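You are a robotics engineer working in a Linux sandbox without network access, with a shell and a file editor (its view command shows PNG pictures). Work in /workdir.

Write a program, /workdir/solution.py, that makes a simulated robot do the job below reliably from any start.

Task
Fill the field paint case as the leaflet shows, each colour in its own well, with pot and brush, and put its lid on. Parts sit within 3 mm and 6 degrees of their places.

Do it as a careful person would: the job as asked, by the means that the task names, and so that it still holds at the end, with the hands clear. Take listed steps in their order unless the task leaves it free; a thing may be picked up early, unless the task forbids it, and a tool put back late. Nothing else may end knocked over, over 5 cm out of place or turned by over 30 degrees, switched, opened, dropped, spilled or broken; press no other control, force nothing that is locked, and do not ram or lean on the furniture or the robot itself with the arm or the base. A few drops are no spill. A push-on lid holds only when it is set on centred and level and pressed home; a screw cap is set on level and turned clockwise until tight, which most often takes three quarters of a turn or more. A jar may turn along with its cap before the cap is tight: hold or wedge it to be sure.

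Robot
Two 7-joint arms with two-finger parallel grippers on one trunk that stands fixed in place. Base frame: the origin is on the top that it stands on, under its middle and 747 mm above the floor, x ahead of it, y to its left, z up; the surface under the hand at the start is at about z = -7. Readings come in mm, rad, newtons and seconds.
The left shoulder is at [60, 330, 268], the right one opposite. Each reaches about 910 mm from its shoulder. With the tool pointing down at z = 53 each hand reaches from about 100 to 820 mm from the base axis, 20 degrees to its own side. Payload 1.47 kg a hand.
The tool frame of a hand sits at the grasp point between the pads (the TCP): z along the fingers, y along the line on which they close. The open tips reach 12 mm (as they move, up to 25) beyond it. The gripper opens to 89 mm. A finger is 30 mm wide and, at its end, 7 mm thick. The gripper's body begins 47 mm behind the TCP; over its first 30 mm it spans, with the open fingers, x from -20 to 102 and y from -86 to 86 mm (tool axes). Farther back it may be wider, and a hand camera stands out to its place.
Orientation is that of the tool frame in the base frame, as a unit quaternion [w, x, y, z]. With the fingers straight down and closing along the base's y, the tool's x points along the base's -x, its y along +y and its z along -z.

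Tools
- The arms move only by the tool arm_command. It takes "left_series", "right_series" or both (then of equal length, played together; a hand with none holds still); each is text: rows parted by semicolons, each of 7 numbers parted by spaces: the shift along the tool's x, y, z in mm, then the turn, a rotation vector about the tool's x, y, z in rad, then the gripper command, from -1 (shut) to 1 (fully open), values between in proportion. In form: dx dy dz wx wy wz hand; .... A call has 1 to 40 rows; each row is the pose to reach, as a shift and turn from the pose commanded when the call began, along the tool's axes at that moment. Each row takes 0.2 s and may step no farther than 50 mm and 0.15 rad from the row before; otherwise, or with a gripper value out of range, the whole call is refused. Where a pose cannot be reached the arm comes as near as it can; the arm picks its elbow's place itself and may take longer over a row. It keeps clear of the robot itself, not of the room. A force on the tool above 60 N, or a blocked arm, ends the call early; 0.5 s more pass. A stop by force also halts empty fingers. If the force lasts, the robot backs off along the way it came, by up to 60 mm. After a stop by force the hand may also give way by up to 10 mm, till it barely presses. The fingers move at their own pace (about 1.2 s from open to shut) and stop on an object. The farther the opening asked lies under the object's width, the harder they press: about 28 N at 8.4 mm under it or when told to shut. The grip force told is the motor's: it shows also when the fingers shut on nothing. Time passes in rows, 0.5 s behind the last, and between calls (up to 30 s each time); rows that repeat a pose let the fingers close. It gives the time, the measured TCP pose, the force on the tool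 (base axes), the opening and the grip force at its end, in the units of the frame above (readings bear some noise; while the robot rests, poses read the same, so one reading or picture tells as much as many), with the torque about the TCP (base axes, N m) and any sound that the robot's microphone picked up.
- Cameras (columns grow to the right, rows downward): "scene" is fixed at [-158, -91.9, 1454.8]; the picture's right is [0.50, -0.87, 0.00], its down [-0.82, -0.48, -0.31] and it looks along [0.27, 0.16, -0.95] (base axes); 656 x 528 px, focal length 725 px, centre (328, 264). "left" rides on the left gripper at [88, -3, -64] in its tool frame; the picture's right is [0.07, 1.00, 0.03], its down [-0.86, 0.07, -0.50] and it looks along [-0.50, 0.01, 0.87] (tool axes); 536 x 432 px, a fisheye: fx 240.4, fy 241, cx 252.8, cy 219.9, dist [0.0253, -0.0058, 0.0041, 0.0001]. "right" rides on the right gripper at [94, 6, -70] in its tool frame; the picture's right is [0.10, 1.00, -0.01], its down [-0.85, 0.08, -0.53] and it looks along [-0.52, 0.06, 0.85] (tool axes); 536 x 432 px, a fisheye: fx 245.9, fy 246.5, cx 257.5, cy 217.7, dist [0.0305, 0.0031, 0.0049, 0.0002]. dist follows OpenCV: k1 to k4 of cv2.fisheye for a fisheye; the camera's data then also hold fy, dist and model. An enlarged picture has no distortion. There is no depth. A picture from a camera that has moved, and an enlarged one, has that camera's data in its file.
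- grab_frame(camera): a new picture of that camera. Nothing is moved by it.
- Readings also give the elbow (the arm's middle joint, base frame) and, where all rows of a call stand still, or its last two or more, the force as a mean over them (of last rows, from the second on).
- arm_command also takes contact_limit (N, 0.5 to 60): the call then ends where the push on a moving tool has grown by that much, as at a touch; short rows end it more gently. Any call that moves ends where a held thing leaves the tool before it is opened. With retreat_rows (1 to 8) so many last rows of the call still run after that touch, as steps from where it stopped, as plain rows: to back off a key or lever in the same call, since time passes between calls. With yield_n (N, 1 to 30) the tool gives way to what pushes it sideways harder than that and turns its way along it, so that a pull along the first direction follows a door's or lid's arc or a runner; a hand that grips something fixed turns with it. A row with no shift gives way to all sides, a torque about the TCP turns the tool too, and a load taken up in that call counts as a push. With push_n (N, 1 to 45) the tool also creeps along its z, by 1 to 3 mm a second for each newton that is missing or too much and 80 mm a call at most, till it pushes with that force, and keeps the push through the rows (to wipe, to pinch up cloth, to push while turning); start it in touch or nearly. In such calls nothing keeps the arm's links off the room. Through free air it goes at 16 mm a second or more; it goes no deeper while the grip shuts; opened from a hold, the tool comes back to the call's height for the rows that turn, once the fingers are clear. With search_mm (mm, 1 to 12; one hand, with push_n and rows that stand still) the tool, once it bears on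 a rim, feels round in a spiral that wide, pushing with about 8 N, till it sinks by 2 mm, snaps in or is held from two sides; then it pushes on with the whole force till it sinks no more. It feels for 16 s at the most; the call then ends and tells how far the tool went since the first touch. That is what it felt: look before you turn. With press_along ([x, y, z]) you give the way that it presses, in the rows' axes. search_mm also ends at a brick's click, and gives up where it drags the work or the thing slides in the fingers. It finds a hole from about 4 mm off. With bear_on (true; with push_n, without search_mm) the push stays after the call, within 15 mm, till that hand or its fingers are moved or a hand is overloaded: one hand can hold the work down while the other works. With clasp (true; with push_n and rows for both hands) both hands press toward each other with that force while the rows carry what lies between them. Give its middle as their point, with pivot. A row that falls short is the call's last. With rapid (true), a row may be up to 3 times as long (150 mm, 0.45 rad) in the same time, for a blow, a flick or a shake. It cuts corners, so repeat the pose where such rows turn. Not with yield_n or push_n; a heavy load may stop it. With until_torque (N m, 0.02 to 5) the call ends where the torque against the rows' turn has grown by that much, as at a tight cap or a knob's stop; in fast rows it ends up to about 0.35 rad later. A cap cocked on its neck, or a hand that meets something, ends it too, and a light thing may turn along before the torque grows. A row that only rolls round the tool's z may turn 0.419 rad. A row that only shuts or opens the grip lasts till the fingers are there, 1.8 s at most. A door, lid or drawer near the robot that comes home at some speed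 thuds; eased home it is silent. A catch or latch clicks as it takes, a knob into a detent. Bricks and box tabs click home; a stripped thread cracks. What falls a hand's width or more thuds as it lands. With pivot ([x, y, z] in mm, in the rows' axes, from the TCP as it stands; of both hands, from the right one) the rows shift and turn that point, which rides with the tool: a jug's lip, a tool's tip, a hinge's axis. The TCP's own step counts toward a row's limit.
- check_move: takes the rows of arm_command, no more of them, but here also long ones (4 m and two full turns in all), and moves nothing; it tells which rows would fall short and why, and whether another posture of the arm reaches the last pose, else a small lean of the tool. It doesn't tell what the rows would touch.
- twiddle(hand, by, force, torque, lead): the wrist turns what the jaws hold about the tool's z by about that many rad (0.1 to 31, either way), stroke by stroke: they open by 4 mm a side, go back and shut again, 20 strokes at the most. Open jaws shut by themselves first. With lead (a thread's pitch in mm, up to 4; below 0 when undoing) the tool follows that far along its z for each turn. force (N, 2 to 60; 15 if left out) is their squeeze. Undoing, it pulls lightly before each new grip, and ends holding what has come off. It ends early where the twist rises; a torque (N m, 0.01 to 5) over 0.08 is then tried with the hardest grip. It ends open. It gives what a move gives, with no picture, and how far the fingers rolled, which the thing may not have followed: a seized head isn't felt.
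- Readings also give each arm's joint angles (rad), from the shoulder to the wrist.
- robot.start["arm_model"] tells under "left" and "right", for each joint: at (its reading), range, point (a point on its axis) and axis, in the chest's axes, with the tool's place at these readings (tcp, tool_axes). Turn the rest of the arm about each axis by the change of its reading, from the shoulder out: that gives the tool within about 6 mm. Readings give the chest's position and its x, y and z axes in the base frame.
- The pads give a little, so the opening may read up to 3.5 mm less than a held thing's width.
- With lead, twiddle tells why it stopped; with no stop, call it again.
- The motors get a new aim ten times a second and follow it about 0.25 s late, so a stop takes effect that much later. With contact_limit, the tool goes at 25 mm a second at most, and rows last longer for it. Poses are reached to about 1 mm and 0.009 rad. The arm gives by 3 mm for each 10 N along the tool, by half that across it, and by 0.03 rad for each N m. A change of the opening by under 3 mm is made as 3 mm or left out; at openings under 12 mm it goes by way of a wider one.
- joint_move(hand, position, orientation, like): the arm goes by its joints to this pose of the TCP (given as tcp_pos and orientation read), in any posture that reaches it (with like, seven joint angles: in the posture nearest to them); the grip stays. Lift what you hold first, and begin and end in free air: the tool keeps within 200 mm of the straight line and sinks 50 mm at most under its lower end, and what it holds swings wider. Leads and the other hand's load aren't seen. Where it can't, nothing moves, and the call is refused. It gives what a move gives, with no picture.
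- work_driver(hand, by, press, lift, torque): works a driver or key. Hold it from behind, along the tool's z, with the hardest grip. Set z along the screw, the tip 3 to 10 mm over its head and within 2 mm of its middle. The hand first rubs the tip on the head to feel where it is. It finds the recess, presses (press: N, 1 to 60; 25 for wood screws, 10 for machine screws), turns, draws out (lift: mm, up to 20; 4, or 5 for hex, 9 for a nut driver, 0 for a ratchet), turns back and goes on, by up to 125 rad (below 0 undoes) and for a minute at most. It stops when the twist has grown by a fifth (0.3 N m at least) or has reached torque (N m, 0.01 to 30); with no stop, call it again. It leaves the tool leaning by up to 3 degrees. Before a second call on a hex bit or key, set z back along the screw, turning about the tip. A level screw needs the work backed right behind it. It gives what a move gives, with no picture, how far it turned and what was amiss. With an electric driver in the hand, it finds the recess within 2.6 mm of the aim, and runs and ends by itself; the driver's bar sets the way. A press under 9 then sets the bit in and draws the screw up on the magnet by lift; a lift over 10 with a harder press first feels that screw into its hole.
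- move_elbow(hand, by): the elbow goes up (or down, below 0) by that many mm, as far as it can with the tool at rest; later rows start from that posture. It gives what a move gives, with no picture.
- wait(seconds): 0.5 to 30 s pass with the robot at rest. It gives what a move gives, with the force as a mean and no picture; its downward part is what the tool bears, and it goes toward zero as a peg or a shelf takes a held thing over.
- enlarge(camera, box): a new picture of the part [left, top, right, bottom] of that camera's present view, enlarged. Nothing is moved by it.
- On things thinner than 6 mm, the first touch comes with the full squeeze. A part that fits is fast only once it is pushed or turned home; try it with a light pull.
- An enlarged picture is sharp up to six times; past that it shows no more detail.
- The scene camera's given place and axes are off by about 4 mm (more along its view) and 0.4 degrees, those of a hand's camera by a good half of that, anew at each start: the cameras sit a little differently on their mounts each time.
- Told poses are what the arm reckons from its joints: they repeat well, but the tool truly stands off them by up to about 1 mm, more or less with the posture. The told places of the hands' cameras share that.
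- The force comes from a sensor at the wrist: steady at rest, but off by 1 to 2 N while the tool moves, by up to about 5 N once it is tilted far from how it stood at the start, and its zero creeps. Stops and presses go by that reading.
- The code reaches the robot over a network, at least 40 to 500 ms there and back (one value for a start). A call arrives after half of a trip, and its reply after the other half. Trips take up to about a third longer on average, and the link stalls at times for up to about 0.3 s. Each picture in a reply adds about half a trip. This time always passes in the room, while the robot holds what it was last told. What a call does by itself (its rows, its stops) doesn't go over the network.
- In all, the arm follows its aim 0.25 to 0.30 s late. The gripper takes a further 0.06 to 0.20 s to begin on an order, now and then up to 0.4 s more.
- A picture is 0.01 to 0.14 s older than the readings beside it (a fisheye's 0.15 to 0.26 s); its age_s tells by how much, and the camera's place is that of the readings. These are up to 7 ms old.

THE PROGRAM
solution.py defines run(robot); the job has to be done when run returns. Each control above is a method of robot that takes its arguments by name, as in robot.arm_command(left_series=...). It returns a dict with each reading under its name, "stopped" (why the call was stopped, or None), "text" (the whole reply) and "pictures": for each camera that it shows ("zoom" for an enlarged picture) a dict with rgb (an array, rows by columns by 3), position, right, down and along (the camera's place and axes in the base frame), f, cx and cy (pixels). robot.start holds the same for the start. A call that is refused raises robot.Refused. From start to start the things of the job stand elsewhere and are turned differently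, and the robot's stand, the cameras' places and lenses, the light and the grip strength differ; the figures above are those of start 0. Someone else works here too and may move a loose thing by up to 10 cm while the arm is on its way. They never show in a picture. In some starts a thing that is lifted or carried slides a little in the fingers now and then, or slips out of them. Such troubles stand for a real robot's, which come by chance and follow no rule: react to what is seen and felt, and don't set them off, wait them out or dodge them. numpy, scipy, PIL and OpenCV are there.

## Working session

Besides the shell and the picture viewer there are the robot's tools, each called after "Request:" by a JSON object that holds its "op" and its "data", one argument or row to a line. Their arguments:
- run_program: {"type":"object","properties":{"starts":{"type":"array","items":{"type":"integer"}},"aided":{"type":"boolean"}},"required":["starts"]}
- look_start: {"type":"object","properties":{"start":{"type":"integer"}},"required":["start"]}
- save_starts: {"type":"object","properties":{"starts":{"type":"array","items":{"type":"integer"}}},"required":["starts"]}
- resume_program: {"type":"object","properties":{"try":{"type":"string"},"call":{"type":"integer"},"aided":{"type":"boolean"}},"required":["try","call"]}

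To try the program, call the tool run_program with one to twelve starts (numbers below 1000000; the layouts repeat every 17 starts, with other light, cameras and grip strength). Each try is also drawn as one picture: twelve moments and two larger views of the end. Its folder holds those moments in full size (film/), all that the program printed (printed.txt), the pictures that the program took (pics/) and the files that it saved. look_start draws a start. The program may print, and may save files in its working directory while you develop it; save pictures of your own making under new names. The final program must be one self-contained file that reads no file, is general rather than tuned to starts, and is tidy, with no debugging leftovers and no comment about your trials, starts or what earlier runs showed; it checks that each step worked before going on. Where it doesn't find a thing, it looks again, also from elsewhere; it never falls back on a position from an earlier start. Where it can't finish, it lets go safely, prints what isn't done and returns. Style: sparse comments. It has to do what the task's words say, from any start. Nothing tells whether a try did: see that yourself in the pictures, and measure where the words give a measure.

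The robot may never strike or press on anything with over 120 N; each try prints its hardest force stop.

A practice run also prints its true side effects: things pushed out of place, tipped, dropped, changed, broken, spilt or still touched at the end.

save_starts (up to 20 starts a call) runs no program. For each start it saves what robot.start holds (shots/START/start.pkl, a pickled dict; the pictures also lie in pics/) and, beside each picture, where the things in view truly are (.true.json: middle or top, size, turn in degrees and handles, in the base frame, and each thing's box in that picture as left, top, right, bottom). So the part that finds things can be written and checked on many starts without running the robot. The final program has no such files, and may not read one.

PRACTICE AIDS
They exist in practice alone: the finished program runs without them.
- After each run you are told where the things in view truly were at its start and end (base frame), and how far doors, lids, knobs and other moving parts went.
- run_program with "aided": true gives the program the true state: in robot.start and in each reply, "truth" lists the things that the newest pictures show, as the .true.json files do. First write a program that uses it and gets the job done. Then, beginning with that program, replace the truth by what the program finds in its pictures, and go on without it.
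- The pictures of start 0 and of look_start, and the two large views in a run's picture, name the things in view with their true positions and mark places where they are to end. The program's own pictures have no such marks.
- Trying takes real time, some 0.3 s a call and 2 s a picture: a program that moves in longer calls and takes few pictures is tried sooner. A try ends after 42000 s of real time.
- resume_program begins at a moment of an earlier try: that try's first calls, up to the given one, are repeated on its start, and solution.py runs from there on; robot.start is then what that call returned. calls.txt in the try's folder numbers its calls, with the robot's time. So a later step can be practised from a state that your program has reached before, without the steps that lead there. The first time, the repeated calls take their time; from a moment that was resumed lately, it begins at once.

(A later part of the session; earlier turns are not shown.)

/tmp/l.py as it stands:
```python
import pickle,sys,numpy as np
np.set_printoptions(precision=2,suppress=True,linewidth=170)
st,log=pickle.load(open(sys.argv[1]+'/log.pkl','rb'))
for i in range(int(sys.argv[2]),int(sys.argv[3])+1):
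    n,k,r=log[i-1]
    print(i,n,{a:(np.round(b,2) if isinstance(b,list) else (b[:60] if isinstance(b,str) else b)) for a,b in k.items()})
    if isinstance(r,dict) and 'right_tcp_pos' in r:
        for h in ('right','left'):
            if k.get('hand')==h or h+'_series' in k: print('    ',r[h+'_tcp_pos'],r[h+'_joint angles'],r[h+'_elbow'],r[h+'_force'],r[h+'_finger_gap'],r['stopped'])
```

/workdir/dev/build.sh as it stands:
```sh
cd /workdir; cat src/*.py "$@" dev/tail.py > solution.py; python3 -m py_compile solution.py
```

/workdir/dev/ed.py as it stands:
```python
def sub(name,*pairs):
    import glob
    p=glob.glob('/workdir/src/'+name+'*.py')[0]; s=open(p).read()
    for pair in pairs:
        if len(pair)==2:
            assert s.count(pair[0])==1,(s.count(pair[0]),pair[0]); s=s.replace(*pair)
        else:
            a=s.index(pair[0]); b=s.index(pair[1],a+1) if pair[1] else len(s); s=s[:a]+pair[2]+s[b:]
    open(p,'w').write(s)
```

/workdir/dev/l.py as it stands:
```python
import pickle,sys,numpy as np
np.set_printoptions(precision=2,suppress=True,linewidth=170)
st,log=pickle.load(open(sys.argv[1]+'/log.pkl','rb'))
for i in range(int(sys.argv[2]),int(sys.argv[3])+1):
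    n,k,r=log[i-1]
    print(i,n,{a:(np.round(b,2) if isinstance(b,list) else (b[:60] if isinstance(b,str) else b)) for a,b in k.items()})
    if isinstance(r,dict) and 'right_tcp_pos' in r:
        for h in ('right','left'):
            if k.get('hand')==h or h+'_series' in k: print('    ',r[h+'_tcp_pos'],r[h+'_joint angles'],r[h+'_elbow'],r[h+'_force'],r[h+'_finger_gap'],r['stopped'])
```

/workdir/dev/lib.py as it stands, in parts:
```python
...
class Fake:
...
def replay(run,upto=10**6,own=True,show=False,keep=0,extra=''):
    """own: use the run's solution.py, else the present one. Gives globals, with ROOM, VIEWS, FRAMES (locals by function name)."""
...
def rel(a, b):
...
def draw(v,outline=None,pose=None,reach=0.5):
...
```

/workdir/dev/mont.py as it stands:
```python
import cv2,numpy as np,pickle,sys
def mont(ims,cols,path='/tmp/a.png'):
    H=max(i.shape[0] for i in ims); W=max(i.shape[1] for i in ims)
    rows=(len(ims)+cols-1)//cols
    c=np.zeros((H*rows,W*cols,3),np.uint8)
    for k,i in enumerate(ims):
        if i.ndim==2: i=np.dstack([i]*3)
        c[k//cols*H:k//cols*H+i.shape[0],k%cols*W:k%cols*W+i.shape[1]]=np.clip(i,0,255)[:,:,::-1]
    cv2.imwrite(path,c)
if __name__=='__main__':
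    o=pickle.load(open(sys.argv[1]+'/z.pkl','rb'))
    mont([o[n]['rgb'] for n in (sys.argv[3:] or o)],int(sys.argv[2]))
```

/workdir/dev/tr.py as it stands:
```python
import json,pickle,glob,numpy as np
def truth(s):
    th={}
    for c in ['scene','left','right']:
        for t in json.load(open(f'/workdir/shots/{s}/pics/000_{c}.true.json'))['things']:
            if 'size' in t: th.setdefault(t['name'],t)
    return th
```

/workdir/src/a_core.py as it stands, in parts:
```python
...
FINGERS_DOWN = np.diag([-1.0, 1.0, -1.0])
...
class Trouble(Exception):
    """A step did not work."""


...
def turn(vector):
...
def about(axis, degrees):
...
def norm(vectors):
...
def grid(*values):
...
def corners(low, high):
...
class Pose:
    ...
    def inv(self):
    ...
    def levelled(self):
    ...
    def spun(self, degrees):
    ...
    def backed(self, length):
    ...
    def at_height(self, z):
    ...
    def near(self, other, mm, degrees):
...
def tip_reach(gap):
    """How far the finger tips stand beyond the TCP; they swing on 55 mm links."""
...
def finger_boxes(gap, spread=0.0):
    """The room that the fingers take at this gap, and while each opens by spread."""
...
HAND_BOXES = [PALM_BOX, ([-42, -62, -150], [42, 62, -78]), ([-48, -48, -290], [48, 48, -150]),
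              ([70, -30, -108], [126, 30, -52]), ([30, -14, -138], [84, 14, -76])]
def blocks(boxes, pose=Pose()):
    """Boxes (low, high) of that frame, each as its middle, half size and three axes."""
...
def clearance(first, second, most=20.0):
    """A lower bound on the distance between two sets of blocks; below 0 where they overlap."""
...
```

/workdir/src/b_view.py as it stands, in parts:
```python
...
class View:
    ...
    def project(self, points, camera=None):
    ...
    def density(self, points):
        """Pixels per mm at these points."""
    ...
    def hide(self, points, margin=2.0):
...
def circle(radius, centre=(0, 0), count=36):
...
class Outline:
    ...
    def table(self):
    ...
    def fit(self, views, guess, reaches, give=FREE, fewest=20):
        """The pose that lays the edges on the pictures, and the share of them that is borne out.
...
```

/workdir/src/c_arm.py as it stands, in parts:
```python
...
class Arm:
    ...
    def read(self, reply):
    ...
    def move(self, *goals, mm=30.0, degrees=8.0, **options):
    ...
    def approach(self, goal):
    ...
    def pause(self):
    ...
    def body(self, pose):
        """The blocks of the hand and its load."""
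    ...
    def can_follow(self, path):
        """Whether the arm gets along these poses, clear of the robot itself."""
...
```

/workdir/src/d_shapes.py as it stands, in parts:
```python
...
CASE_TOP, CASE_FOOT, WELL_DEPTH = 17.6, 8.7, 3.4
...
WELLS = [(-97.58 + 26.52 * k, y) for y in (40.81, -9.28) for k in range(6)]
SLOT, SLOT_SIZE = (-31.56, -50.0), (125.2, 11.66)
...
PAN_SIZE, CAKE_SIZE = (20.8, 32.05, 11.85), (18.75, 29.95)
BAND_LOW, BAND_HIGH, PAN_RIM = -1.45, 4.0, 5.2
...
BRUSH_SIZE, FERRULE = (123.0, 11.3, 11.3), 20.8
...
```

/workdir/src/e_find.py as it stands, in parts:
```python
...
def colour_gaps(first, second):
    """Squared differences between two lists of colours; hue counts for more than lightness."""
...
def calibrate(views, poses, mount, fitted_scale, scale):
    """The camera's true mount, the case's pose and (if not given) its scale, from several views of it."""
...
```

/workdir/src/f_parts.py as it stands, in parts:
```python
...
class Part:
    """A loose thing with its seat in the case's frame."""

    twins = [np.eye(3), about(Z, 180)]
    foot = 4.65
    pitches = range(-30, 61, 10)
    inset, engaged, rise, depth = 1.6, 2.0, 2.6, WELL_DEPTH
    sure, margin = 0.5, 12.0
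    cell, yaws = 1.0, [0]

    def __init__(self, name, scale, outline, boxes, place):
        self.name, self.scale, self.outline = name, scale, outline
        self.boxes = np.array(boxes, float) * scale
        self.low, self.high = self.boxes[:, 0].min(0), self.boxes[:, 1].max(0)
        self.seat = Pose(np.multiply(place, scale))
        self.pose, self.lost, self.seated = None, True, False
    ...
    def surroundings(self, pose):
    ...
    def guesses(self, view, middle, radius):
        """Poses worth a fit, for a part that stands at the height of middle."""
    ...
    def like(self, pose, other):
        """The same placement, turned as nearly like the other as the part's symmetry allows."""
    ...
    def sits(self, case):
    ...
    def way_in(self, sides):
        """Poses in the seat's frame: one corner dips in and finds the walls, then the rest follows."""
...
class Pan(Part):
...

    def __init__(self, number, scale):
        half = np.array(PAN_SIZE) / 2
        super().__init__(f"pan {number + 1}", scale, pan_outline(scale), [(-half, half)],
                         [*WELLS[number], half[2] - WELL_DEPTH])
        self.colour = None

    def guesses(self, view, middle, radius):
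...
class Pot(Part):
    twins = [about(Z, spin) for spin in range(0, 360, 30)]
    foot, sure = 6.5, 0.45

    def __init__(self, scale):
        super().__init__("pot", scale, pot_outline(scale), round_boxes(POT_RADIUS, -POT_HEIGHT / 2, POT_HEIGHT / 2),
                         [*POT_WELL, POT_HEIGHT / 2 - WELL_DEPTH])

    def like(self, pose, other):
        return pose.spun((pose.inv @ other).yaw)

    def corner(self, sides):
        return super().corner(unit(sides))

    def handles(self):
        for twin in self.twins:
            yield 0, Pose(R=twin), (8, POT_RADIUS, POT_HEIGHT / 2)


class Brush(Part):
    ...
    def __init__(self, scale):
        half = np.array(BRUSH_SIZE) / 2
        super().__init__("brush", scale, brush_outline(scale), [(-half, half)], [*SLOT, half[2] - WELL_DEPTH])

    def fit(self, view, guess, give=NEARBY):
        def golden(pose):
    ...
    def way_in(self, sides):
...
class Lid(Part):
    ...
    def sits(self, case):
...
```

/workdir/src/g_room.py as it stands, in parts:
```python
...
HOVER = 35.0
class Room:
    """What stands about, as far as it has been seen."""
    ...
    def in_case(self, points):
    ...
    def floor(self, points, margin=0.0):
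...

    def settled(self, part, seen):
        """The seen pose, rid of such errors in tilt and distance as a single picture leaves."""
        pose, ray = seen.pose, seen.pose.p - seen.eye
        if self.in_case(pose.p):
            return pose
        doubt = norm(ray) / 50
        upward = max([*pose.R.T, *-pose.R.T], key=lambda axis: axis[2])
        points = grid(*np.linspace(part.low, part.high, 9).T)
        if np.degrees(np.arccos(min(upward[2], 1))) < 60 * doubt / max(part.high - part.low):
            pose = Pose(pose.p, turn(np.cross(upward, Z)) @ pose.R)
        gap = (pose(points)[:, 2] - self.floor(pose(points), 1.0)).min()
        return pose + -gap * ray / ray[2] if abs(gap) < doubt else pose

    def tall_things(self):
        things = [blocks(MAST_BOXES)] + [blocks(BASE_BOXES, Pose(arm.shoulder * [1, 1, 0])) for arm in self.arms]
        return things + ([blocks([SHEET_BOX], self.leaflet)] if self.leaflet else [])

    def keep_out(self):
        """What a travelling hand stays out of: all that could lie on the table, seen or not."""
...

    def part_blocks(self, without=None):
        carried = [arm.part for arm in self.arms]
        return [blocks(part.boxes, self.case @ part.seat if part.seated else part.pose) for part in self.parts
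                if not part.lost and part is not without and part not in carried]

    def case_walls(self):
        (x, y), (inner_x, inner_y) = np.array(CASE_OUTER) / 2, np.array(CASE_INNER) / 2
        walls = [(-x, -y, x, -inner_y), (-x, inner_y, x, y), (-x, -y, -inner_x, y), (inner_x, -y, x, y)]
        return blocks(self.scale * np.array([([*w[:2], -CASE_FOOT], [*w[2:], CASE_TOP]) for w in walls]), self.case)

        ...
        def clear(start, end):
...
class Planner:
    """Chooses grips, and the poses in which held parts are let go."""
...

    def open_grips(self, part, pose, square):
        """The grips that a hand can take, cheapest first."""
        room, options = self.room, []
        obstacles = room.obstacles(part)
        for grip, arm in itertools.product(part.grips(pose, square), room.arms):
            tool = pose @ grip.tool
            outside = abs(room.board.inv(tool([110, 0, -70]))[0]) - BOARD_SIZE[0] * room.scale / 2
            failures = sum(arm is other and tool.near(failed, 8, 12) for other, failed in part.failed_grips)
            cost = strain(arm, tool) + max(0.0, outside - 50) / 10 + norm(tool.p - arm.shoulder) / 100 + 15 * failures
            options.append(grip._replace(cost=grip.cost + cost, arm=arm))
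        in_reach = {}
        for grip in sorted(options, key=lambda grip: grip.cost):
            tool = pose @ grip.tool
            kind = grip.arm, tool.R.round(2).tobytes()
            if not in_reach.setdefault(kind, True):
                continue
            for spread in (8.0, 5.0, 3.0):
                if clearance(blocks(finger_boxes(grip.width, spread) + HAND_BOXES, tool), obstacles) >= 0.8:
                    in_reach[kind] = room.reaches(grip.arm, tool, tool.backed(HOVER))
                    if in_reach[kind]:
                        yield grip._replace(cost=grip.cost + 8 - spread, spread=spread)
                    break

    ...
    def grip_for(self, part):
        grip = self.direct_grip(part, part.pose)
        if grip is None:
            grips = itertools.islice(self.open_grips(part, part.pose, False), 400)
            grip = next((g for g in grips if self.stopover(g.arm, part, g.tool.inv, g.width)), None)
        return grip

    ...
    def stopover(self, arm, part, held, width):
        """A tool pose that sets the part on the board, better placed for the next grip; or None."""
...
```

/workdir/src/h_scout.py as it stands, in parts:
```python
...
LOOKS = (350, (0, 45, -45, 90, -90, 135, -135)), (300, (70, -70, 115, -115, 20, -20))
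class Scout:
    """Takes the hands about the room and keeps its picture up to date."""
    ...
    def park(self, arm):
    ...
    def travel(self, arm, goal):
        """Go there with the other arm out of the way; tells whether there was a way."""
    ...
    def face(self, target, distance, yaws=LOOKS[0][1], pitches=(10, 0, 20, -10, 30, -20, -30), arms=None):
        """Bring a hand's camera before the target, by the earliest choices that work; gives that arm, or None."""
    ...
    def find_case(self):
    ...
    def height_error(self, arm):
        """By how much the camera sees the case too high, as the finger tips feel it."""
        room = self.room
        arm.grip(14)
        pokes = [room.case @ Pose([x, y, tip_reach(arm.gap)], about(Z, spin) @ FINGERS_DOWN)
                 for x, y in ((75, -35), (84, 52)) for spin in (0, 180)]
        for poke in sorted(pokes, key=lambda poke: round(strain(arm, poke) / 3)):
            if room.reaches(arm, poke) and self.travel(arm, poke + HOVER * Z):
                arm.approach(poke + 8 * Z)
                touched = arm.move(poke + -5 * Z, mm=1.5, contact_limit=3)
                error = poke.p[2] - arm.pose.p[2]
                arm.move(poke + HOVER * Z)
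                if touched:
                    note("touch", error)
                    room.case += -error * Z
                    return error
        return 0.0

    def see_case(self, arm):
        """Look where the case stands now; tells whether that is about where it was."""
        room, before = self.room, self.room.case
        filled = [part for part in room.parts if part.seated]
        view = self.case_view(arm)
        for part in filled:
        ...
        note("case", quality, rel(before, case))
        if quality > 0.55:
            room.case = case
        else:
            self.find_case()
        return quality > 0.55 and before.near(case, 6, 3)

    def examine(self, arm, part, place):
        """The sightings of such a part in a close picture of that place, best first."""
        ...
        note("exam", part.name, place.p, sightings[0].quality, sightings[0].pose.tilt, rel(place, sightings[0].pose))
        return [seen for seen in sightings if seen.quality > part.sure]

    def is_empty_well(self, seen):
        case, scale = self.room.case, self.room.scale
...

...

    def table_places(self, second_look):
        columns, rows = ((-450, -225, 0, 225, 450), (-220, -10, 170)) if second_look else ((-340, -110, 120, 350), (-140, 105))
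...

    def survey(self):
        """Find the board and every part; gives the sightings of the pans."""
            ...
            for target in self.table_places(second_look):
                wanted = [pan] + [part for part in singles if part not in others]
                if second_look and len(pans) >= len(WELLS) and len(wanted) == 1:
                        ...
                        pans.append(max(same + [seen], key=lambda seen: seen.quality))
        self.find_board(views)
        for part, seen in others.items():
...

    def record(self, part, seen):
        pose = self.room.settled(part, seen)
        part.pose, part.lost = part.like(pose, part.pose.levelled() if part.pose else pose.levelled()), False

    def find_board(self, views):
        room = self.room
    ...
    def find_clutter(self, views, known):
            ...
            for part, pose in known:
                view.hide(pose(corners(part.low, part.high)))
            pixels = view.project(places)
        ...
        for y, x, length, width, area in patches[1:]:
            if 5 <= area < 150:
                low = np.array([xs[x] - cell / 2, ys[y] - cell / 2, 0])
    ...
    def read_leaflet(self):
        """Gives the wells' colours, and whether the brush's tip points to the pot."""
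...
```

```bash
cd /workdir; python3 - <<'E'
exec(open('/workdir/dev/ed.py').read())
sub('g',("    def settled(","    def tall_things",'''    def settled(self, part, seen):
        """The seen pose, rid of such errors in tilt and distance as a picture from afar leaves."""
        pose, ray = seen.pose, seen.pose.p - seen.eye
        upward = max([*pose.R.T, *-pose.R.T], key=lambda axis: axis[2])
        if not self.in_case(pose.p) and norm(upward[:2]) * max(part.high - part.low) < norm(ray) / 55:
            pose = Pose(pose.p, turn(np.cross(upward, Z)) @ pose.R)
        points = pose(grid(*np.linspace(part.low, part.high, 9).T))
        gap = (points[:, 2] - self.floor(points, 1.0)).min()
        return pose + -gap * ray / ray[2] if abs(gap) < (norm(ray) - 170) / 25 else pose

'''))
sub('h',("                arm.approach(poke + 8 * Z)\n",'''                poke = room.case.inv @ poke
                arm.pause()
                self.see_case(arm)
                poke = room.case @ poke
                arm.approach(poke + 8 * Z)
'''),
('''        if quality > 0.55:
            room.case = case
        else:
            self.find_case()
        return quality > 0.55 and before.near(case, 6, 3)
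''','''        if quality < 0.55:
            self.find_case()
            raise Trouble("the case has been moved")
        room.case = case
'''),
('''        """Look where the case stands now; tells whether that is about where it was."""
''',''),
("    def is_empty_well(","    def table_places",'''    def is_mirage(self, part, seen):
        """Print on the leaflet and the pattern of the empty wells can look like parts."""
        room = self.room
        if not isinstance(part, Pan) or not room.in_case(seen.pose.p):
            return room.leaflet.inv(seen.pose.p)[2] < 0
        top = seen.pose(PAN_RIM * Z)
        spot = room.case.inv(top + (top - seen.eye) * (room.case.p[2] - 1.5 - top[2]) / (top - seen.eye)[2])
        lengthwise = abs(seen.pose.R[:, 1] @ room.case.R[:, 0]) < 0.12
        on_well = lengthwise and norm(np.multiply(WELLS, room.scale) - spot[:2]).min() < 3.5
        return seen.quality < 0.62 and (on_well or seen.pose.tilt > 50)

    def scan(self, target, kinds, distance, yaws):
        """Look the table over around the target. Gives the picture, and what it shows that was not known."""
        arm = self.face(target, distance, yaws)
        if arm is None:
            return None, []
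        view = arm.look(np.array([target + point for point, _ in circle(0.48 * distance)]))
        found = []
        for kind in kinds:
            known = [self.room.place(part).p for part in self.room.parts if type(part) is type(kind) and not part.lost]
            rough = [kind.fit(view, guess) for guess in kind.guesses(view, target, 0.5 * distance)]
            for seen in sorted(rough, key=lambda seen: -seen.quality):
                apart = [norm(view.project(place) - view.project(seen.pose.p)) / view.density(place) for place in known]
                if seen.quality > kind.likely and min(apart, default=99) > 8 and not self.is_mirage(kind, seen):
                    known.append(seen.pose.p)
                    close = [new for new in self.examine(arm, kind, seen.pose) if norm(new.pose.p - seen.pose.p) < 20]
                    found += [(kind, new) for new in close[:1]]
        return view, found

'''),
("        return [seen for seen in sightings if seen.quality > part.sure]","        return [seen for seen in sightings if seen.quality > part.sure and not self.is_mirage(part, seen)]"),
("                wanted = [pan] + [part","        self.find_board(views)",'''                wanted = [part for part in singles if part not in others or others[part].quality < 0.7]
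                if second_look and len(pans) >= len(WELLS) and len(others) == len(singles):
                    break
                view, found = self.scan(target, [pan] + wanted, *LOOKS[second_look])
                views += [view] if view else []
                for kind, seen in found:
                    if kind is not pan:
                        others[kind] = max(seen, others.get(kind, seen), key=lambda seen: seen.quality)
                    elif not room.in_case(seen.pose.p):
                        same = [old for old in pans if norm((old.pose.p - seen.pose.p)[:2]) < 11]
                        pans = [old for old in pans if all(old is not twin for twin in same)]
                        pans.append(max(same + [seen], key=lambda seen: seen.quality))
'''),
("        pose = self.room.settled(part, seen)\n","    def find_board",'''        pose = part.like(seen.pose, (part.pose or seen.pose).levelled())
        part.pose, part.lost = self.room.settled(part, seen._replace(pose=pose)), False

'''),
("view.hide(pose(corners(part.low, part.high)))","view.hide(pose(corners(part.low, part.high)), 1.0)"),
("if 5 <= area < 150","if 3 <= area < 150"))
sub('g',("    def part_blocks(","    def case_walls",'''    def place(self, part):
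        return self.case @ part.seat if part.seated else part.pose

    def part_blocks(self, without=None):
        left_out = [without] + [arm.part for arm in self.arms]
        return [blocks(part.boxes, self.place(part)) for part in self.parts if not part.lost and part not in left_out]

'''))
sub('f',("    sure, margin = 0.5, 12.0","    likely, sure, margin = 0.38, 0.5, 12.0"),
("    foot, sure = 6.5, 0.45","    foot, likely = 6.5, 0.55"))
E
cat > src/i_job.py <<'E'
# ---------------------------------------------------------------- the job

class Job:
    def __init__(self, robot):
        self.room = Room([Arm(robot, "right"), Arm(robot, "left")])
        self.scout, self.planner = Scout(self.room), Planner(self.room)
        self.pans = []
        self.corner_sides = itertools.cycle(np.array([(1, 1), (-1, -1), (1, -1), (-1, 1)], float))

    def prepare(self):
        room, scout = self.room, self.scout
        scout.find_case()
        better, other = sorted(room.arms, key=lambda arm: abs(norm((room.case.p - arm.shoulder)[:2]) - 430))
        scout.calibrate(better)
        scout.calibrate(other, room.scale)
        colours, tip_to_pot = scout.read_leaflet()
        self.pans = [Pan(number, room.scale, colour) for number, colour in enumerate(colours)]
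        room.parts = self.pans + [Brush(room.scale, tip_to_pot), Pot(room.scale), Lid(room.scale)]
        sightings = scout.survey()
        costs = np.array([self.colour_costs(seen) - 0.3 * seen.quality for seen in sightings]).reshape(-1, len(WELLS))
        for found, number in zip(*linear_sum_assignment(costs)):
            pan, seen = self.pans[number], sightings[found]
            scout.record(pan, seen)
            note("assign", pan.name, pan.pose.p, pan.pose.tilt, seen.quality, seen.colour, pan.colour)
            pan.colour = pan.colour if seen.colour is None else seen.colour

    def colour_costs(self, seen):
        if seen.colour is None:
            return np.full(len(self.pans), 0.2)
        return colour_gaps([seen.colour], [pan.colour for pan in self.pans])[0]

    def could_be(self, part, seen):
        """Whether the sighting is of this part rather than of another pan."""
        if not isinstance(part, Pan):
            return True
        costs = self.colour_costs(seen)
        taken = any(norm(self.room.place(pan).p - seen.pose.p) < 8 for pan in self.pans if not pan.lost and pan is not part)
        return not taken and costs[self.pans.index(part)] < costs.min() + 0.06

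    def see(self, arm, part):
        """Look closely where the part should be."""
        seen = next((seen for seen in self.scout.examine(arm, part, part.pose) if self.could_be(part, seen)), None)
        if seen is None:
            part.lost = True
            raise Trouble(f"the {part.name} is not where it was")
        self.scout.record(part, seen)

    def search(self, part):
        """Look for a lost part, first near its last place, then over the whole table."""
        room, scout = self.room, self.scout
        last = (part.pose or room.case).at_height(room.board_top).p
        looks = [(np.maximum(last, [100, -2e3, -2e3]), look) for look in LOOKS]
        for second_look in (False, True):
            places = sorted(scout.table_places(second_look), key=lambda place: norm(place - last))
            looks += [(place, LOOKS[second_look]) for place in places]
        for target, look in looks:
            for _, seen in scout.scan(target, [part], *look)[1]:
                if part.lost and self.could_be(part, seen):
                    scout.record(part, seen)
                elif seen.colour is not None:
                    other = self.pans[self.colour_costs(seen).argmin()]
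                    if other is not part and not other.seated:
                        scout.record(other, seen)
            if not part.lost:
                return
        raise GiveUp(f"the {part.name} is nowhere to be seen")

    def pick(self, part):
        """Take the part; gives the arm that holds it."""
        grip = self.planner.grip_for(part)
        if grip is None:
            part.lost = True
            raise Trouble(f"there is no room to take the {part.name}")
        arm, planned = grip.arm, part.pose
        note("grip", part.name, arm.name, grip.cost, grip.width, grip.spread, rel(Pose(R=FINGERS_DOWN), grip.tool))
        part.failed_grips.append((arm, planned @ grip.tool))
        if not self.scout.travel(arm, (planned @ grip.tool).backed(HOVER)):
            raise Trouble(f"there is no way to the {part.name}")
        arm.grip(max(grip.width + 24, 50))
        self.see(arm, part)
        tool = part.pose @ grip.tool
        if not planned.near(part.pose, 8, 8) or not self.planner.fits(part, tool, grip.width, grip.spread, -0.5):
            part.failed_grips.pop()
            raise Trouble(f"the {part.name} lies otherwise than it seemed")
        if not arm.can_follow([tool.backed(20), tool]):
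            raise Trouble(f"the {arm.name} hand cannot get at the {part.name}")
        arm.opening = grip.width + 2 * grip.spread
        arm.move(tool.backed(22), tool.backed(22))
        arm.approach(tool)
        arm.grip(0)
        note("gap", arm.gap, arm.force)
        if abs(arm.gap - grip.width) > 3:
            arm.grip(grip.width + 2 * grip.spread)
            raise Trouble(f"the fingers missed the {part.name}")
        part.failed_grips.pop()
        arm.part, arm.held, arm.width = part, grip.tool.inv, grip.width
        arm.move(tool + 6 * Z, tool + HOVER * Z, mm=10)
        return arm

    def see_held(self, arm):
        """Look how the part sits in the fingers."""
        part = arm.part
        arm.pause()
        view = arm.look(part.surroundings(arm.pose @ arm.held), mask_fingers=not isinstance(part, Pan))
        guess = view.tool @ arm.held
        seen = part.fit(view, guess)
        if seen.quality < 0.65:
            pads = view.tool @ Pose((tip_reach(arm.width) - 4) * Z)
            slips = [pads @ Pose([x, 0, z], about(Y, pitch)) @ pads.inv @ guess
                     for x, z, pitch in grid((-5, 0, 5), (0, 4), (-15, 0, 15))]
            seen = max([seen] + [part.fit(view, slip) for slip in slips], key=lambda seen: seen.quality)
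        note("held", part.name, seen.quality, rel(guess, part.like(seen.pose, guess)), arm.gap)
        if seen.quality > part.likely:
            arm.held = view.tool.inv @ part.like(seen.pose, guess)
        if abs(arm.gap - arm.width) > 3:
            raise Trouble(f"the {part.name} has slipped")
        return seen.quality > part.likely

    def let_go(self, arm, spread):
        arm.part.pose, arm.part = arm.pose @ arm.held, None
        arm.grip(arm.width + 2 * spread)
        arm.move(arm.aim.backed(10), arm.aim.backed(HOVER), mm=10)
        arm.grip(max(arm.width + 24, 50))

    def set_down(self, arm):
        """Put the held part on a free spot of the board, to take it anew."""
        part = arm.part
        tool = self.planner.stopover(arm, part, arm.held, arm.width)
        if tool is None or not self.scout.travel(arm, tool + 45 * Z):
            raise Trouble(f"there is no place to set the {part.name} down")
        note("stopover", tool.p, tool.tilt, (tool @ arm.held).tilt)
        arm.approach(tool + 6 * Z)
        arm.move(tool + -3 * Z, mm=1.5, contact_limit=3)
        self.let_go(arm, 6.0)

    def seat(self, arm):
        """Carry the held part over its seat and put it in; tells whether it can go in as it is held."""
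        room, part = self.room, arm.part
        for _ in range(3):
            seating = self.planner.seating(arm, part, arm.held, arm.width)
            hover = seating and room.case @ seating[1] @ arm.held.inv + HOVER * Z
            if not seating or not (arm.aim.near(hover, 12, 5) or self.scout.travel(arm, hover)):
                return False
            held, case = arm.held, room.case
            if not self.see_held(arm):
                return False
            self.scout.see_case(arm)
            seating = self.planner.seating(arm, part, arm.held, arm.width)
            if seating and held.near(arm.held, 3, 4) and case.near(room.case, 6, 3):
                self.insert(arm, room.case @ seating[1])
                return True
        return False

    def insert(self, arm, place):
        part = arm.part
        entry, *path = [place @ pose @ arm.held.inv for pose in part.way_in(next(self.corner_sides))]

        def stands_out():
            foot = corners(part.low, part.high * [1, 1, 0] + part.low * Z)
            return ((place.inv @ arm.pose @ arm.held)(foot) - foot)[:, 2].mean()

        arm.approach(entry)
        arm.move(*path, mm=0.8, degrees=1.5)
        note("insert", part.name, stands_out(), arm.force, rel(place, arm.pose @ arm.held))
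        if stands_out() > 1.5:
            arm.move(*[place.spun(yaw) @ place.inv @ path[-1] for yaw in (2, -2, 0)], degrees=0.7)
            note("wiggle", stands_out(), arm.force, rel(place, arm.pose @ arm.held))
        if stands_out() > 1.5:
            raise Trouble(f"the {part.name} did not go in")
        self.let_go(arm, 2.5)
        self.see(arm, part)
        part.seated = True
        self.scout.see_case(arm)
        part.seated = part.sits(self.room.case)
        note("SEATED" if part.seated else "ASKEW", part.name, rel(self.room.case @ part.seat, part.like(part.pose, self.room.case @ part.seat)))

    def back_off(self):
        """After trouble: note what has left the fingers, and lift the hands clear."""
        for arm in self.room.arms:
            if arm.parked:
                continue
            arm.pause()
            if arm.part and arm.gap < min(arm.width, PAN_SIZE[2]) - 3:
                arm.part.pose, arm.part.lost, arm.part = arm.pose @ arm.held, True, None
            if clearance(arm.body(arm.aim), self.room.keep_out()) < 0:
                arm.move(arm.aim + 25 * Z if arm.part else arm.aim.backed(25), mm=10)

    def put_in(self, part):
        for _ in range(14):
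            try:
                arm = next((arm for arm in self.room.arms if arm.part), None)
                if arm is None and part.lost:
                    self.search(part)
                arm = arm or self.pick(part)
                if not self.seat(arm):
                    self.see_held(arm)
                    self.set_down(arm)
            except Trouble as trouble:
                print(f"Trying again: {trouble}")
                note("TROUBLE", str(trouble))
                self.back_off()
            if part.seated:
                return
        raise GiveUp(f"the {part.name} would not go into its place")

    def work(self):
        self.prepare()
        for part in self.room.parts:
            self.put_in(part)
        for arm in self.room.arms:
            self.scout.park(arm)


def run(robot):
    job = Job(robot)
    job.work()
E
python3 - <<'E'
exec(open('/workdir/dev/ed.py').read())
sub('a',('''    """A step did not work."""
''','''    """A step did not work, and may be tried again."""


class GiveUp(Exception):
    """The job cannot be finished."""
'''))
sub('f',("def __init__(self, number, scale):","def __init__(self, number, scale, colour):"),("        self.colour = None","        self.colour = colour"),
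('''    def __init__(self, scale):
        half = np.array(BRUSH_SIZE) / 2''','''    def __init__(self, scale, tip_to_pot):
        half = np.array(BRUSH_SIZE) / 2'''),
("[*SLOT, half[2] - WELL_DEPTH])\n","[*SLOT, half[2] - WELL_DEPTH])\n        self.seat = self.seat.spun(0 if tip_to_pot else 180)\n"))
sub('g',("    def open_grips(self",'''    def fits(self, part, tool, width, spread, least, obstacles=None):
        obstacles = self.room.obstacles(part) if obstacles is None else obstacles
        return clearance(blocks(finger_boxes(width, spread) + HAND_BOXES, tool), obstacles, 2.0) >= least

    def open_grips(self'''),
("if clearance(blocks(finger_boxes(grip.width, spread) + HAND_BOXES, tool), obstacles) >= 0.8:","if self.fits(part, tool, grip.width, spread, 0.8, obstacles):"))
E
sh dev/build.sh
cat > dev/plan_test.py <<'E'
exec(open('/workdir/dev/lib.py').read())
import time
def note(*a): pass
NAMES='yellow orange red pink purple blue teal green beige brown grey black'.split()
CASES={0:(281,46,-91),1:(286,306,-94),10:(306,130,-102),11:(280,40,-93),12:(278,-48,-80),13:(326,-90,-79),14:(305,348,-91)}
def make(n):
    T={}
    for k in range(n,37,17): T={**truth(k),**T}
    room=Room([Arm(Fake(n),k) for k in ('right','left')]); lid=T['paint case lid']; s=room.scale=lid['size'][0]/246
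    room.board_top=lid['foot_top_z'][0]; room.table_top=room.board_top-10.5*s
    if n in CASES: x,y,a=CASES[n]; room.case=Pose([x,y,0]).spun(a)
    elif 'field paint case' in T: room.case=Pose(T['field paint case']['centre']).spun(T['field paint case']['yaw'])
    elif 'paint work board' in T: room.case=Pose(T['paint work board']['centre']).spun(T['paint work board']['yaw'])@Pose([-33*s,-66*s,0])
    else: room.case=Pose(T['paint case leaflet']['centre']).spun(T['paint case leaflet']['yaw'])@Pose([-33*s,-337,0])
    room.case=room.case.at_height(room.board_top+8.7*s); room.board=room.case@Pose(np.array([33,66,-8.7])*s); room.leaflet=room.case@Pose([168,264,26],about(X,60))
    room.parts=[Pan(k,s,None) for k in range(12)]+[Brush(s,True),Pot(s),Lid(s)]
    for p,name in zip(room.parts,[f'large {c} paint pan' for c in NAMES]+['red travel brush','steel water pot','paint case lid']):
        if name not in T: continue
        t=T[name]; p.pose=Pose(t['centre']).spun(t['yaw']); p.lost=False; p.t=t
        if t['tilt']>80: p.pose=p.pose@Pose(R=about(Y,90))
        if 'brush' not in name: p.pose=p.pose+(room.floor(p.pose.p)-p.pose(corners(p.low,p.high))[:,2].min())*Z
        if 5<t['tilt']<80: p.pose=p.pose.at_height(room.board_top+6)
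    return room
if __name__=='__main__':
  for n in map(int,sys.argv[1:]):
    room=make(n); pl=Planner(room); out=[]; t0=time.time()
    for p in room.parts:
        txt=''
        for k in range(3):
            if p.lost: break
            g=pl.grip_for(p)
            if g is None: txt+='NONE%s'%p.pose.p.round(); break
            txt+=g.arm.name[0]+'%d'%g.cost
            if pl.seating(g.arm,p,g.tool.inv,g.width): break
            tool=pl.stopover(g.arm,p,g.tool.inv,g.width); txt+='(%d,%d lean%d)>'%(*p.pose.p[:2],180-(p.pose@g.tool).tilt)
            p.pose=(tool@g.tool.inv).levelled().at_height(room.board_top-p.low[2])
        p.seated=True; p.lost=False; out.append(txt)
    print(n,*out,'%.0fs'%(time.time()-t0),flush=True)
E
timeout 500 python3 dev/plan_test.py 0 1 2 3 4 5 6 7 8 & timeout 500 python3 dev/plan_test.py 9 10 11 12 13 14 15 16; wait
```

```text
9 l6 l9 r15 l8 l5 r36 l7 l11 l5 r4 l5 l4 l9 l4 r6 2s
0 r6 l5 r7 r6 l9 r7 r4 l8 l13 l6(242,408 lean10)>l4 l12(171,-78 lean0)>r5 l5 l9 l4 r6 3s
10 r5 r8 l7 r4 l9 r4 r6 l29 l8 l11 l5 r7 r7 l5 r7 1s
11 r6 l5 l12 r8 l4 l12 r6 l7 l8 r10 l6 r7 l6 l4 r6 1s
12 r7 l12 l7 r13 l9 l7 r4 r9 l8 r6 l6 l5 l5 l4 r5 1s
13 l4 r6 r10 l8 l12 l5 l7 r5 r10 r6 r5 r16(188,249 lean0)>l5 l5 l5 r6 2s
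1 l13 r28 l7 r5 l6 l7 l9(137,482 lean19)>l5 l6 l6 l16(249,683 lean10)>l9 r10 r4 l17 l5 l6 7s
2 l4 r23 r5 r5 r15(137,-413 lean30)>r5 r8 r16(168,57 lean0)>l5 r5 l33(122,-254 lean10)>l10 l5 l6 l3 l6 l5 r5 4s
14 l6 l13 l8 l9 l8 l18(194,523 lean0)>l10 l4 l7 r8(156,206 lean0)>l7 l7 r7 l7 l18 l5 l6 7s
3 r6 l4 l13 r8 l7 r12 l3 r17(230,-300 lean19)>r4 r4 r17(169,366 lean0)>r10 l6 r9 l5 l3 r6 3s
15 l3 l12 l5 l8 r4 r13(59,83 lean0)>r9 l3 l21(169,-304 lean20)>l7 r8 l8 l6 r9 l10 l3 r6 4s
4 l6 l8 r10 l9 l7 l5 l11 r4 l8 l8 l13(192,24 lean0)>r4 l5 l9 l5 r6 3s
16 r7 l12 r8 l7 l14(70,-219 lean19)>l8 r5 l6 l6 l10 l6 l11(52,-82 lean19)>r5 l8 l9 l5 r6 3s
5 r8 l5 r6 l8 l4 r16(163,179 lean0)>l4 r4 r16(103,-229 lean30)>r4 r5 r8 r8 r6 r11 l4 r6 4s
6 l5 r5 r8 r7 l5 l8 r7 l6 l6 r5 r6 l7 r6 l5 r6 1s
7 r11 l7 l6 l28 l29 l6 l7 l6 r5 l12 l9 l6 r6 l5 r6 2s
8 r8 r11 l9 l7 r7 l7 l7 r15(85,-21 lean10)>r4 r5 l10 l4 r8 l9 l5 r6 2s
```

Request:
{"op": "run_program", "data": {
  "starts": [6,0],
  "aided": true
}}

```text
start 6: the program ran to its end; ended at 341 s after 246 calls; force stops 0; side effects: none; picture: runs/014_start6/film.png
truly, at the start (base frame, mm): large yellow paint pan middle [266.0, 201.0, 12.0], turned 113.0 degrees; large orange paint pan middle [206.0, -156.0, 12.0], turned 120.0 degrees; large red paint pan middle [149.0, 224.0, 2.0], turned -162.0 degrees; large pink paint pan middle [174.0, -10.0, 2.0], turned 100.0 degrees; large purple paint pan middle [399.0, 300.0, 12.0], turned -177.0 degrees; large blue paint pan middle [191.0, -296.0, 12.0], turned 123.0 degrees; large teal paint pan middle [380.0, 235.0, 12.0], turned 73.0 degrees; large green paint pan middle [117.0, -144.0, 2.0], turned -98.0 degrees; large beige paint pan middle [355.0, 327.0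, 12.0], turned 118.0 degrees; large brown paint pan middle [130.0, 141.0, 2.0], turned 81.0 degrees; large grey paint pan middle [158.0, -100.0, 2.0], turned 157.0 degrees; large black paint pan middle [180.0, -251.0, 12.0], turned 76.0 degrees; steel water pot middle [557.0, 233.0, 17.0], turned 74.0 degrees; red travel brush middle [456.0, 96.0, 18.0], turned -100.0 degrees; paint case lid middle [392.0, -293.0, 21.0], turned -99.0 degrees; paint case leaflet middle [636.0, -73.0, 128.0], turned -99.0 degrees
truly, at the end (base frame, mm): large yellow paint pan middle [292.0, -110.0, 17.0], turned 48.0 degrees; large orange paint pan middle [153.0, -315.0, 12.0], turned 55.0 degrees; large red paint pan middle [149.0, 224.0, 2.0], turned -162.0 degrees; large pink paint pan middle [174.0, -10.0, 2.0], turned 100.0 degrees; large purple paint pan middle [399.0, 300.0, 12.0], turned -177.0 degrees; large blue paint pan middle [151.0, -347.0, 12.0], turned 146.0 degrees; large teal paint pan middle [380.0, 235.0, 12.0], turned 73.0 degrees; large green paint pan middle [81.0, -136.0, 2.0], turned -134.0 degrees; large beige paint pan middle [355.0, 327.0, 12.0], turned 118.0 degrees; large brown paint pan middle [130.0, 141.0, 2.0], turned 81.0 degrees; large grey paint pan middle [113.0, -99.0, 2.0], turned 174.0 degrees; large black paint pan middle [127.0, -291.0, 2.0], turned 51.0 degrees; steel water pot middle [557.0, 233.0, 16.0], turned 74.0 degrees; red travel brush middle [456.0, 96.0, 17.0], turned -100.0 degrees; paint case lid middle [387.0, -337.0, 21.0], turned -85.0 degrees; field paint case middle [194.0, -157.0, 20.0], turned -132.0 degrees
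Trying again: the pan 2 is not where it was
Trying again: the pan 2 is not where it was
Trying again: there is no way to the pan 2
Trying again: the left hand cannot get at the pan 2
Trying again: there is no way to the pan 2
Trying again: there is no way to the pan 2
Trying again: the left hand cannot get at the pan 2
Trying again: there is no way to the pan 2
Trying again: there is no way to the pan 2
Trying again: the left hand cannot get at the pan 2
Trying again: there is no way to the pan 2
Trying again: there is no way to the pan 2
Trying again: the left hand cannot get at the pan 2
Trying again: there is no way to the pan 2
:
  File "solution.py", line 1696, in run
    try: _run(REC)
         ~~~~^^^^^
  File "solution.py", line 1664, in run
    job.work()
    ~~~~~~~~^^
  File "solution.py", line 1657, in work
    self.put_in(part)
    ~~~~~~~~~~~^^^^^^
  File "solution.py", line 1652, in put_in
    raise GiveUp(f"the {part.name} would not go into its place")
<run_path>.GiveUp: the pan 2 would not go into its place

real 340 s, cpu 55 s, 194 MB

start 0: the program ran to its end; ended at 150 s after 131 calls; force stops 0; side effects: none; picture: runs/014_start0/film.png
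truly, at the start (base frame, mm): large yellow paint pan middle [131.0, 149.0, -1.0], turned 134.0 degrees; large orange paint pan middle [308.0, 296.0, 10.0], turned -134.0 degrees; large red paint pan middle [309.0, 206.0, 10.0], turned 67.0 degrees; large pink paint pan middle [265.0, -249.0, 10.0], turned -129.0 degrees; large purple paint pan middle [219.0, -309.0, 10.0], turned -14.0 degrees; large blue paint pan middle [186.0, 231.0, 7.0], turned -86.0 degrees; large teal paint pan middle [293.0, -126.0, 10.0], turned -165.0 degrees; large green paint pan middle [85.0, -115.0, -1.0], turned 13.0 degrees; large beige paint pan middle [103.0, -185.0, -1.0], turned -125.0 degrees; large brown paint pan middle [242.0, 408.0, 8.0], turned -47.0 degrees; large grey paint pan middle [171.0, -78.0, -1.0], turned 161.0 degrees; large black paint pan middle [359.0, 411.0, 6.0], turned 133.0 degrees; steel water pot middle [447.0, 307.0, 14.0], turned -21.0 degrees; red travel brush middle [420.0, 151.0, 15.0], turned 89.0 degrees; paint case lid middle [433.0, -238.0, 19.0], turned 90.0 degrees; paint case leaflet middle [621.0, 6.0, 125.0], turned -91.0 degrees
truly, at the end (base frame, mm): large yellow paint pan middle [131.0, 149.0, -1.0], turned 134.0 degrees; large orange paint pan middle [308.0, 296.0, 10.0], turned -134.0 degrees; large red paint pan middle [309.0, 206.0, 10.0], turned 67.0 degrees; large pink paint pan middle [265.0, -249.0, 10.0], turned -129.0 degrees; large purple paint pan middle [219.0, -309.0, 10.0], turned -14.0 degrees; large blue paint pan middle [186.0, 231.0, 7.0], turned -86.0 degrees; large teal paint pan middle [293.0, -126.0, 10.0], turned -165.0 degrees; large green paint pan middle [85.0, -115.0, -1.0], turned 13.0 degrees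; large beige paint pan middle [103.0, -185.0, -1.0], turned -125.0 degrees; large brown paint pan middle [242.0, 408.0, 8.0], turned -47.0 degrees; large grey paint pan middle [171.0, -78.0, -1.0], turned 161.0 degrees; large black paint pan middle [359.0, 411.0, 6.0], turned 133.0 degrees; steel water pot middle [447.0, 307.0, 14.0], turned -21.0 degrees; red travel brush middle [420.0, 151.0, 15.0], turned 89.0 degrees; paint case lid middle [433.0, -238.0, 19.0], turned 90.0 degrees; teal t-shirt middle [388.0, 609.0, 23.0], its own corners (two of the hem, then the upper outer ends) [[311.0, 632.0, -6.0], [376.0, 581.0, -3.0], [374.0, 524.0, -6.0], [334.0, 700.0, -6.0]], the middle of its top edge [485.0, 583.0, 2.0], 18% lying open
Trying again: there is no way to the pan 1
Trying again: there is no way to the pan 1
Trying again: there is no way to the pan 1
Trying again: there is no way to the pan 1
Trying again: the right arm cannot make room
Trying again: there is no way to the pan 1
Trying again: there is no way to the pan 1
Trying again: there is no way to the pan 1
Trying again: there is no way to the pan 1
Trying again: there is no way to the pan 1
Trying again: there is no way to the pan 1
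Trying again: there is no way to the pan 1
Trying again: the right arm cannot make room
Trying again: there is no way to the pan 1
:
  File "solution.py", line 1696, in run
    try: _run(REC)
         ~~~~^^^^^
  File "solution.py", line 1664, in run
    job.work()
    ~~~~~~~~^^
  File "solution.py", line 1657, in work
    self.put_in(part)
    ~~~~~~~~~~~^^^^^^
  File "solution.py", line 1652, in put_in
    raise GiveUp(f"the {part.name} would not go into its place")
<run_path>.GiveUp: the pan 1 would not go into its place

real 145 s, cpu 17 s, 193 MB
```

```bash
cd /workdir
sed -n '/assign pan 1 /,$p' runs/014_start6/notes.txt | grep -v assign | head -16 | cut -c1-170; grep -h 'calib\|touch\|clutter' runs/014_start[06]/notes.txt | cut -c1-200; sed -n '/assign pan 1 /,$p' runs/014_start0/notes.txt | grep -v assign | head -4 | cut -c1-170
```

```text
#118 t138 grip pan 1 left 5.12 33.18 8.00 [   0.    0.  -23.   -0.   -0. -180.]
#122 t147 exam pan 1 [266.94 200.9   12.36] 0.84 0.76 [ 0.3 -0.8  1.   0.1 -0.8  0.2]
#126 t152 gap 33.10 [-0.1 -0.4  0.5]
#131 t159 held pan 1 0.73 [-0.2 -0.2 -0.5  0.4 -0.  -0.3] 33.10
#132 t159 case 0.79 [ 0.3 -0.2 -0.3  0.   0.   0.3]
#134 t167 insert pan 1 0.49 [ 0.8 -2.3  1.6] [ 0.6  0.4  0.5  0.2 -0.2  0.1]
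#138 t171 exam pan 1 [361.19 105.48  18.05] 0.84 0.67 [ 0.1  0.5  0.2 -0.3 -0.5  0.3]
#139 t171 case 0.80 [ 0.1  0.7 -0.1  0.   0.  -0.2]
#139 t171 SEATED pan 1 [ 0.4 -0.1  0.8 -0.  -0.7  0.6]
#139 t171 grip pan 2 right 5.53 33.18 8.00 [   2.    0.  -23.   -0.   -0. -180.]
#143 t179 exam pan 2 [ 206.43 -155.55   12.36] 0.00 0.00 [0. 0. 0. 0. 0. 0.]
#143 t179 TROUBLE the pan 2 is not where it was
#148 t184 exam pan 2 [ 228.11 -218.51   13.96] 0.84 2.33 [ -9.5  56.4  -1.5   0.3  -0.9 -39.1]
#148 t184 grip pan 2 left 7.81 33.18 8.00 [  2.   0. -23.   0.   0.   0.]
#152 t192 exam pan 2 [ 227.96 -218.63   12.36] 0.00 0.00 [0. 0. 0. 0. 0. 0.]
#152 t192 TROUBLE the pan 2 is not where it was
#19 t26 calib right 5 0.55 254.34
#26 t37 touch -0.62
#42 t57 calib left 5 0.45 254.34
#49 t68 touch -0.34
#117 t132 clutter [array([412., 203.,   5.,   2.]), array([430., 203.,   5.,   2.]), array([410., 125.,   5.,   2.]), array([428., 125.,   5.,   2.])]
#19 t27 calib right 5 0.49 254.70
#26 t39 touch 0.42
#42 t60 calib left 5 0.60 254.70
#49 t73 touch 0.20
#118 t138 clutter [array([456., 149.,   5.,   2.]), array([475., 145.,   4.,   1.]), array([442.,  71.,   4.,   2.]), array([460.,  69.,   5.,   2.])]
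#117 t132 grip pan 1 right 6.60 33.14 8.00 [  0.   0. -23.   0.   0.   0.]
#117 t132 TROUBLE there is no way to the pan 1
#118 t136 grip pan 1 right 11.11 33.14 8.00 [   0.    0.  -23.   -0.   -0. -180.]
#118 t136 TROUBLE there is no way to the pan 1
```

```bash
cd /workdir; python3 dev/l.py runs/014_start6 140 146 | cut -c1-220; cat > /tmp/t.py <<'E'
exec(open('/workdir/dev/lib.py').read())
G=replay('runs/014_start6',160,keep=120); ims=[]
for n,v in G['VIEWS'].items():
    im=cv2.resize(draw(v),(260,260),interpolation=cv2.INTER_AREA); cv2.putText(im,str(n),(2,14),0,.5,(255,255,0)); ims.append(im)
mont(ims,6)
st,log=pickle.load(open('runs/014_start6/log.pkl','rb')); last={}
for i,(n,k,r) in enumerate(log):
    for t in (r.get('truth') or []) if isinstance(r,dict) else []:
        c=np.array(t.get('centre',[0,0,0]))
        if t['name'] in last and norm(c-last[t['name']][1])>3: print(last[t['name']][0],i+1,t['name'],last[t['name']][1],c)
        last[t['name']]=(i+1,c)
E
python3 /tmp/t.py | head -24
```

```text
140 joint_move {'hand': 'left', 'position': array([214.35, 621.78, 240.  ]), 'orientation': array([0.  , 0.86, 0.52, 0.  ]), 'like': array([-1.08, -0.49,  0.  ,  2.47, -0.  ,  1.16,  0.  ])}
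     [213.8, 621.7, 239.9] [-1.066, -0.49, -0.017, 2.47, -0.007, 1.162, 0.01] [15.1, 250.2, 551.0] [0.2, -0.1, 0.3] 57.1 None
141 joint_move {'hand': 'right', 'position': array([ 207.44, -157.28,   70.34]), 'orientation': array([-0.  ,  0.5 ,  0.87,  0.  ]), 'like': array([ 0.86, -0.59,  0.  ,  3.07, -0.  ,  0.66, -1.24])}
     [207.4, -157.1, 70.4] [0.86, -0.59, 0.007, 3.072, 0.003, 0.663, -1.239] [-17.9, -419.9, 541.1] [0.2, -0.1, -0.3] 88.3 None
142 arm_command {'right_series': '0.00000 0.00000 0.00000 0.00000 0.00000 0.00000 0.28790'}
     [207.6, -156.9, 70.3] [0.86, -0.588, 0.005, 3.07, 0.005, 0.661, -1.239] [-17.9, -419.9, 541.1] [0.0, -0.2, -0.5] 57.6 None
143 enlarge {'camera': 'right', 'box': array([223, 173, 326, 268])}
144 arm_command {'right_series': '0.00000 0.00000 0.00000 0.00000 0.00000 0.00000 0.28790'}
     [207.6, -156.9, 70.3] [0.86, -0.588, 0.005, 3.07, 0.005, 0.661, -1.239] [-17.9, -419.9, 541.1] [0.1, 0.0, -0.3] 57.6 None
145 joint_move {'hand': 'right', 'position': array([ 192.06, -181.13,  274.4 ]), 'orientation': array([-0.04,  0.9 ,  0.42,  0.08]), 'like': array([ 0.84, -1.23,  0.  ,  2.77,  0.01,  1.43, -0.03])}
     [193.1, -181.0, 274.8] [0.815, -1.223, 0.009, 2.765, 0.019, 1.428, -0.052] [-117.0, -517.3, 416.9] [0.1, 0.1, -0.2] 57.6 None
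146 arm_command {'right_series': '0.00000 0.00000 0.00000 0.00000 0.00000 0.00000 1.00000'}
     [192.9, -180.9, 274.6] [0.817, -1.223, 0.01, 2.765, 0.021, 1.428, -0.052] [-117.0, -517.3, 416.9] [-0.1, -0.5, -0.3] 88.3 None
Trying again: the pan 2 is not where it was
Trying again: the pan 2 is not where it was
end
126 127 large yellow paint pan [266. 201.  12.] [266. 200.  47.]
127 128 large yellow paint pan [266. 200.  47.] [266. 200.  52.]
128 129 large yellow paint pan [266. 200.  52.] [362. 107.  51.]
132 133 large yellow paint pan [361. 106.  51.] [361. 107.  26.]
133 134 large yellow paint pan [361. 107.  26.] [362. 105.  17.]
140 141 large orange paint pan [ 206. -156.   12.] [ 225. -212.   12.]
141 142 large orange paint pan [ 225. -212.   12.] [ 227. -219.   12.]
149 150 large yellow paint pan [362. 105.  17.] [ 292. -110.   17.]
149 150 large orange paint pan [ 227. -219.   12.] [ 153. -315.   12.]
149 150 large blue paint pan [ 191. -296.   12.] [ 151. -347.   12.]
149 150 large green paint pan [ 117. -144.    2.] [  81. -136.    2.]
149 150 large grey paint pan [ 158. -100.    2.] [113. -99.   2.]
149 150 large black paint pan [ 180. -251.   12.] [ 127. -291.    2.]
149 150 paint case lid [ 392. -293.   21.] [ 387. -337.   21.]
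144 150 field paint case [302.  14.  20.] [ 194. -157.   20.]
```

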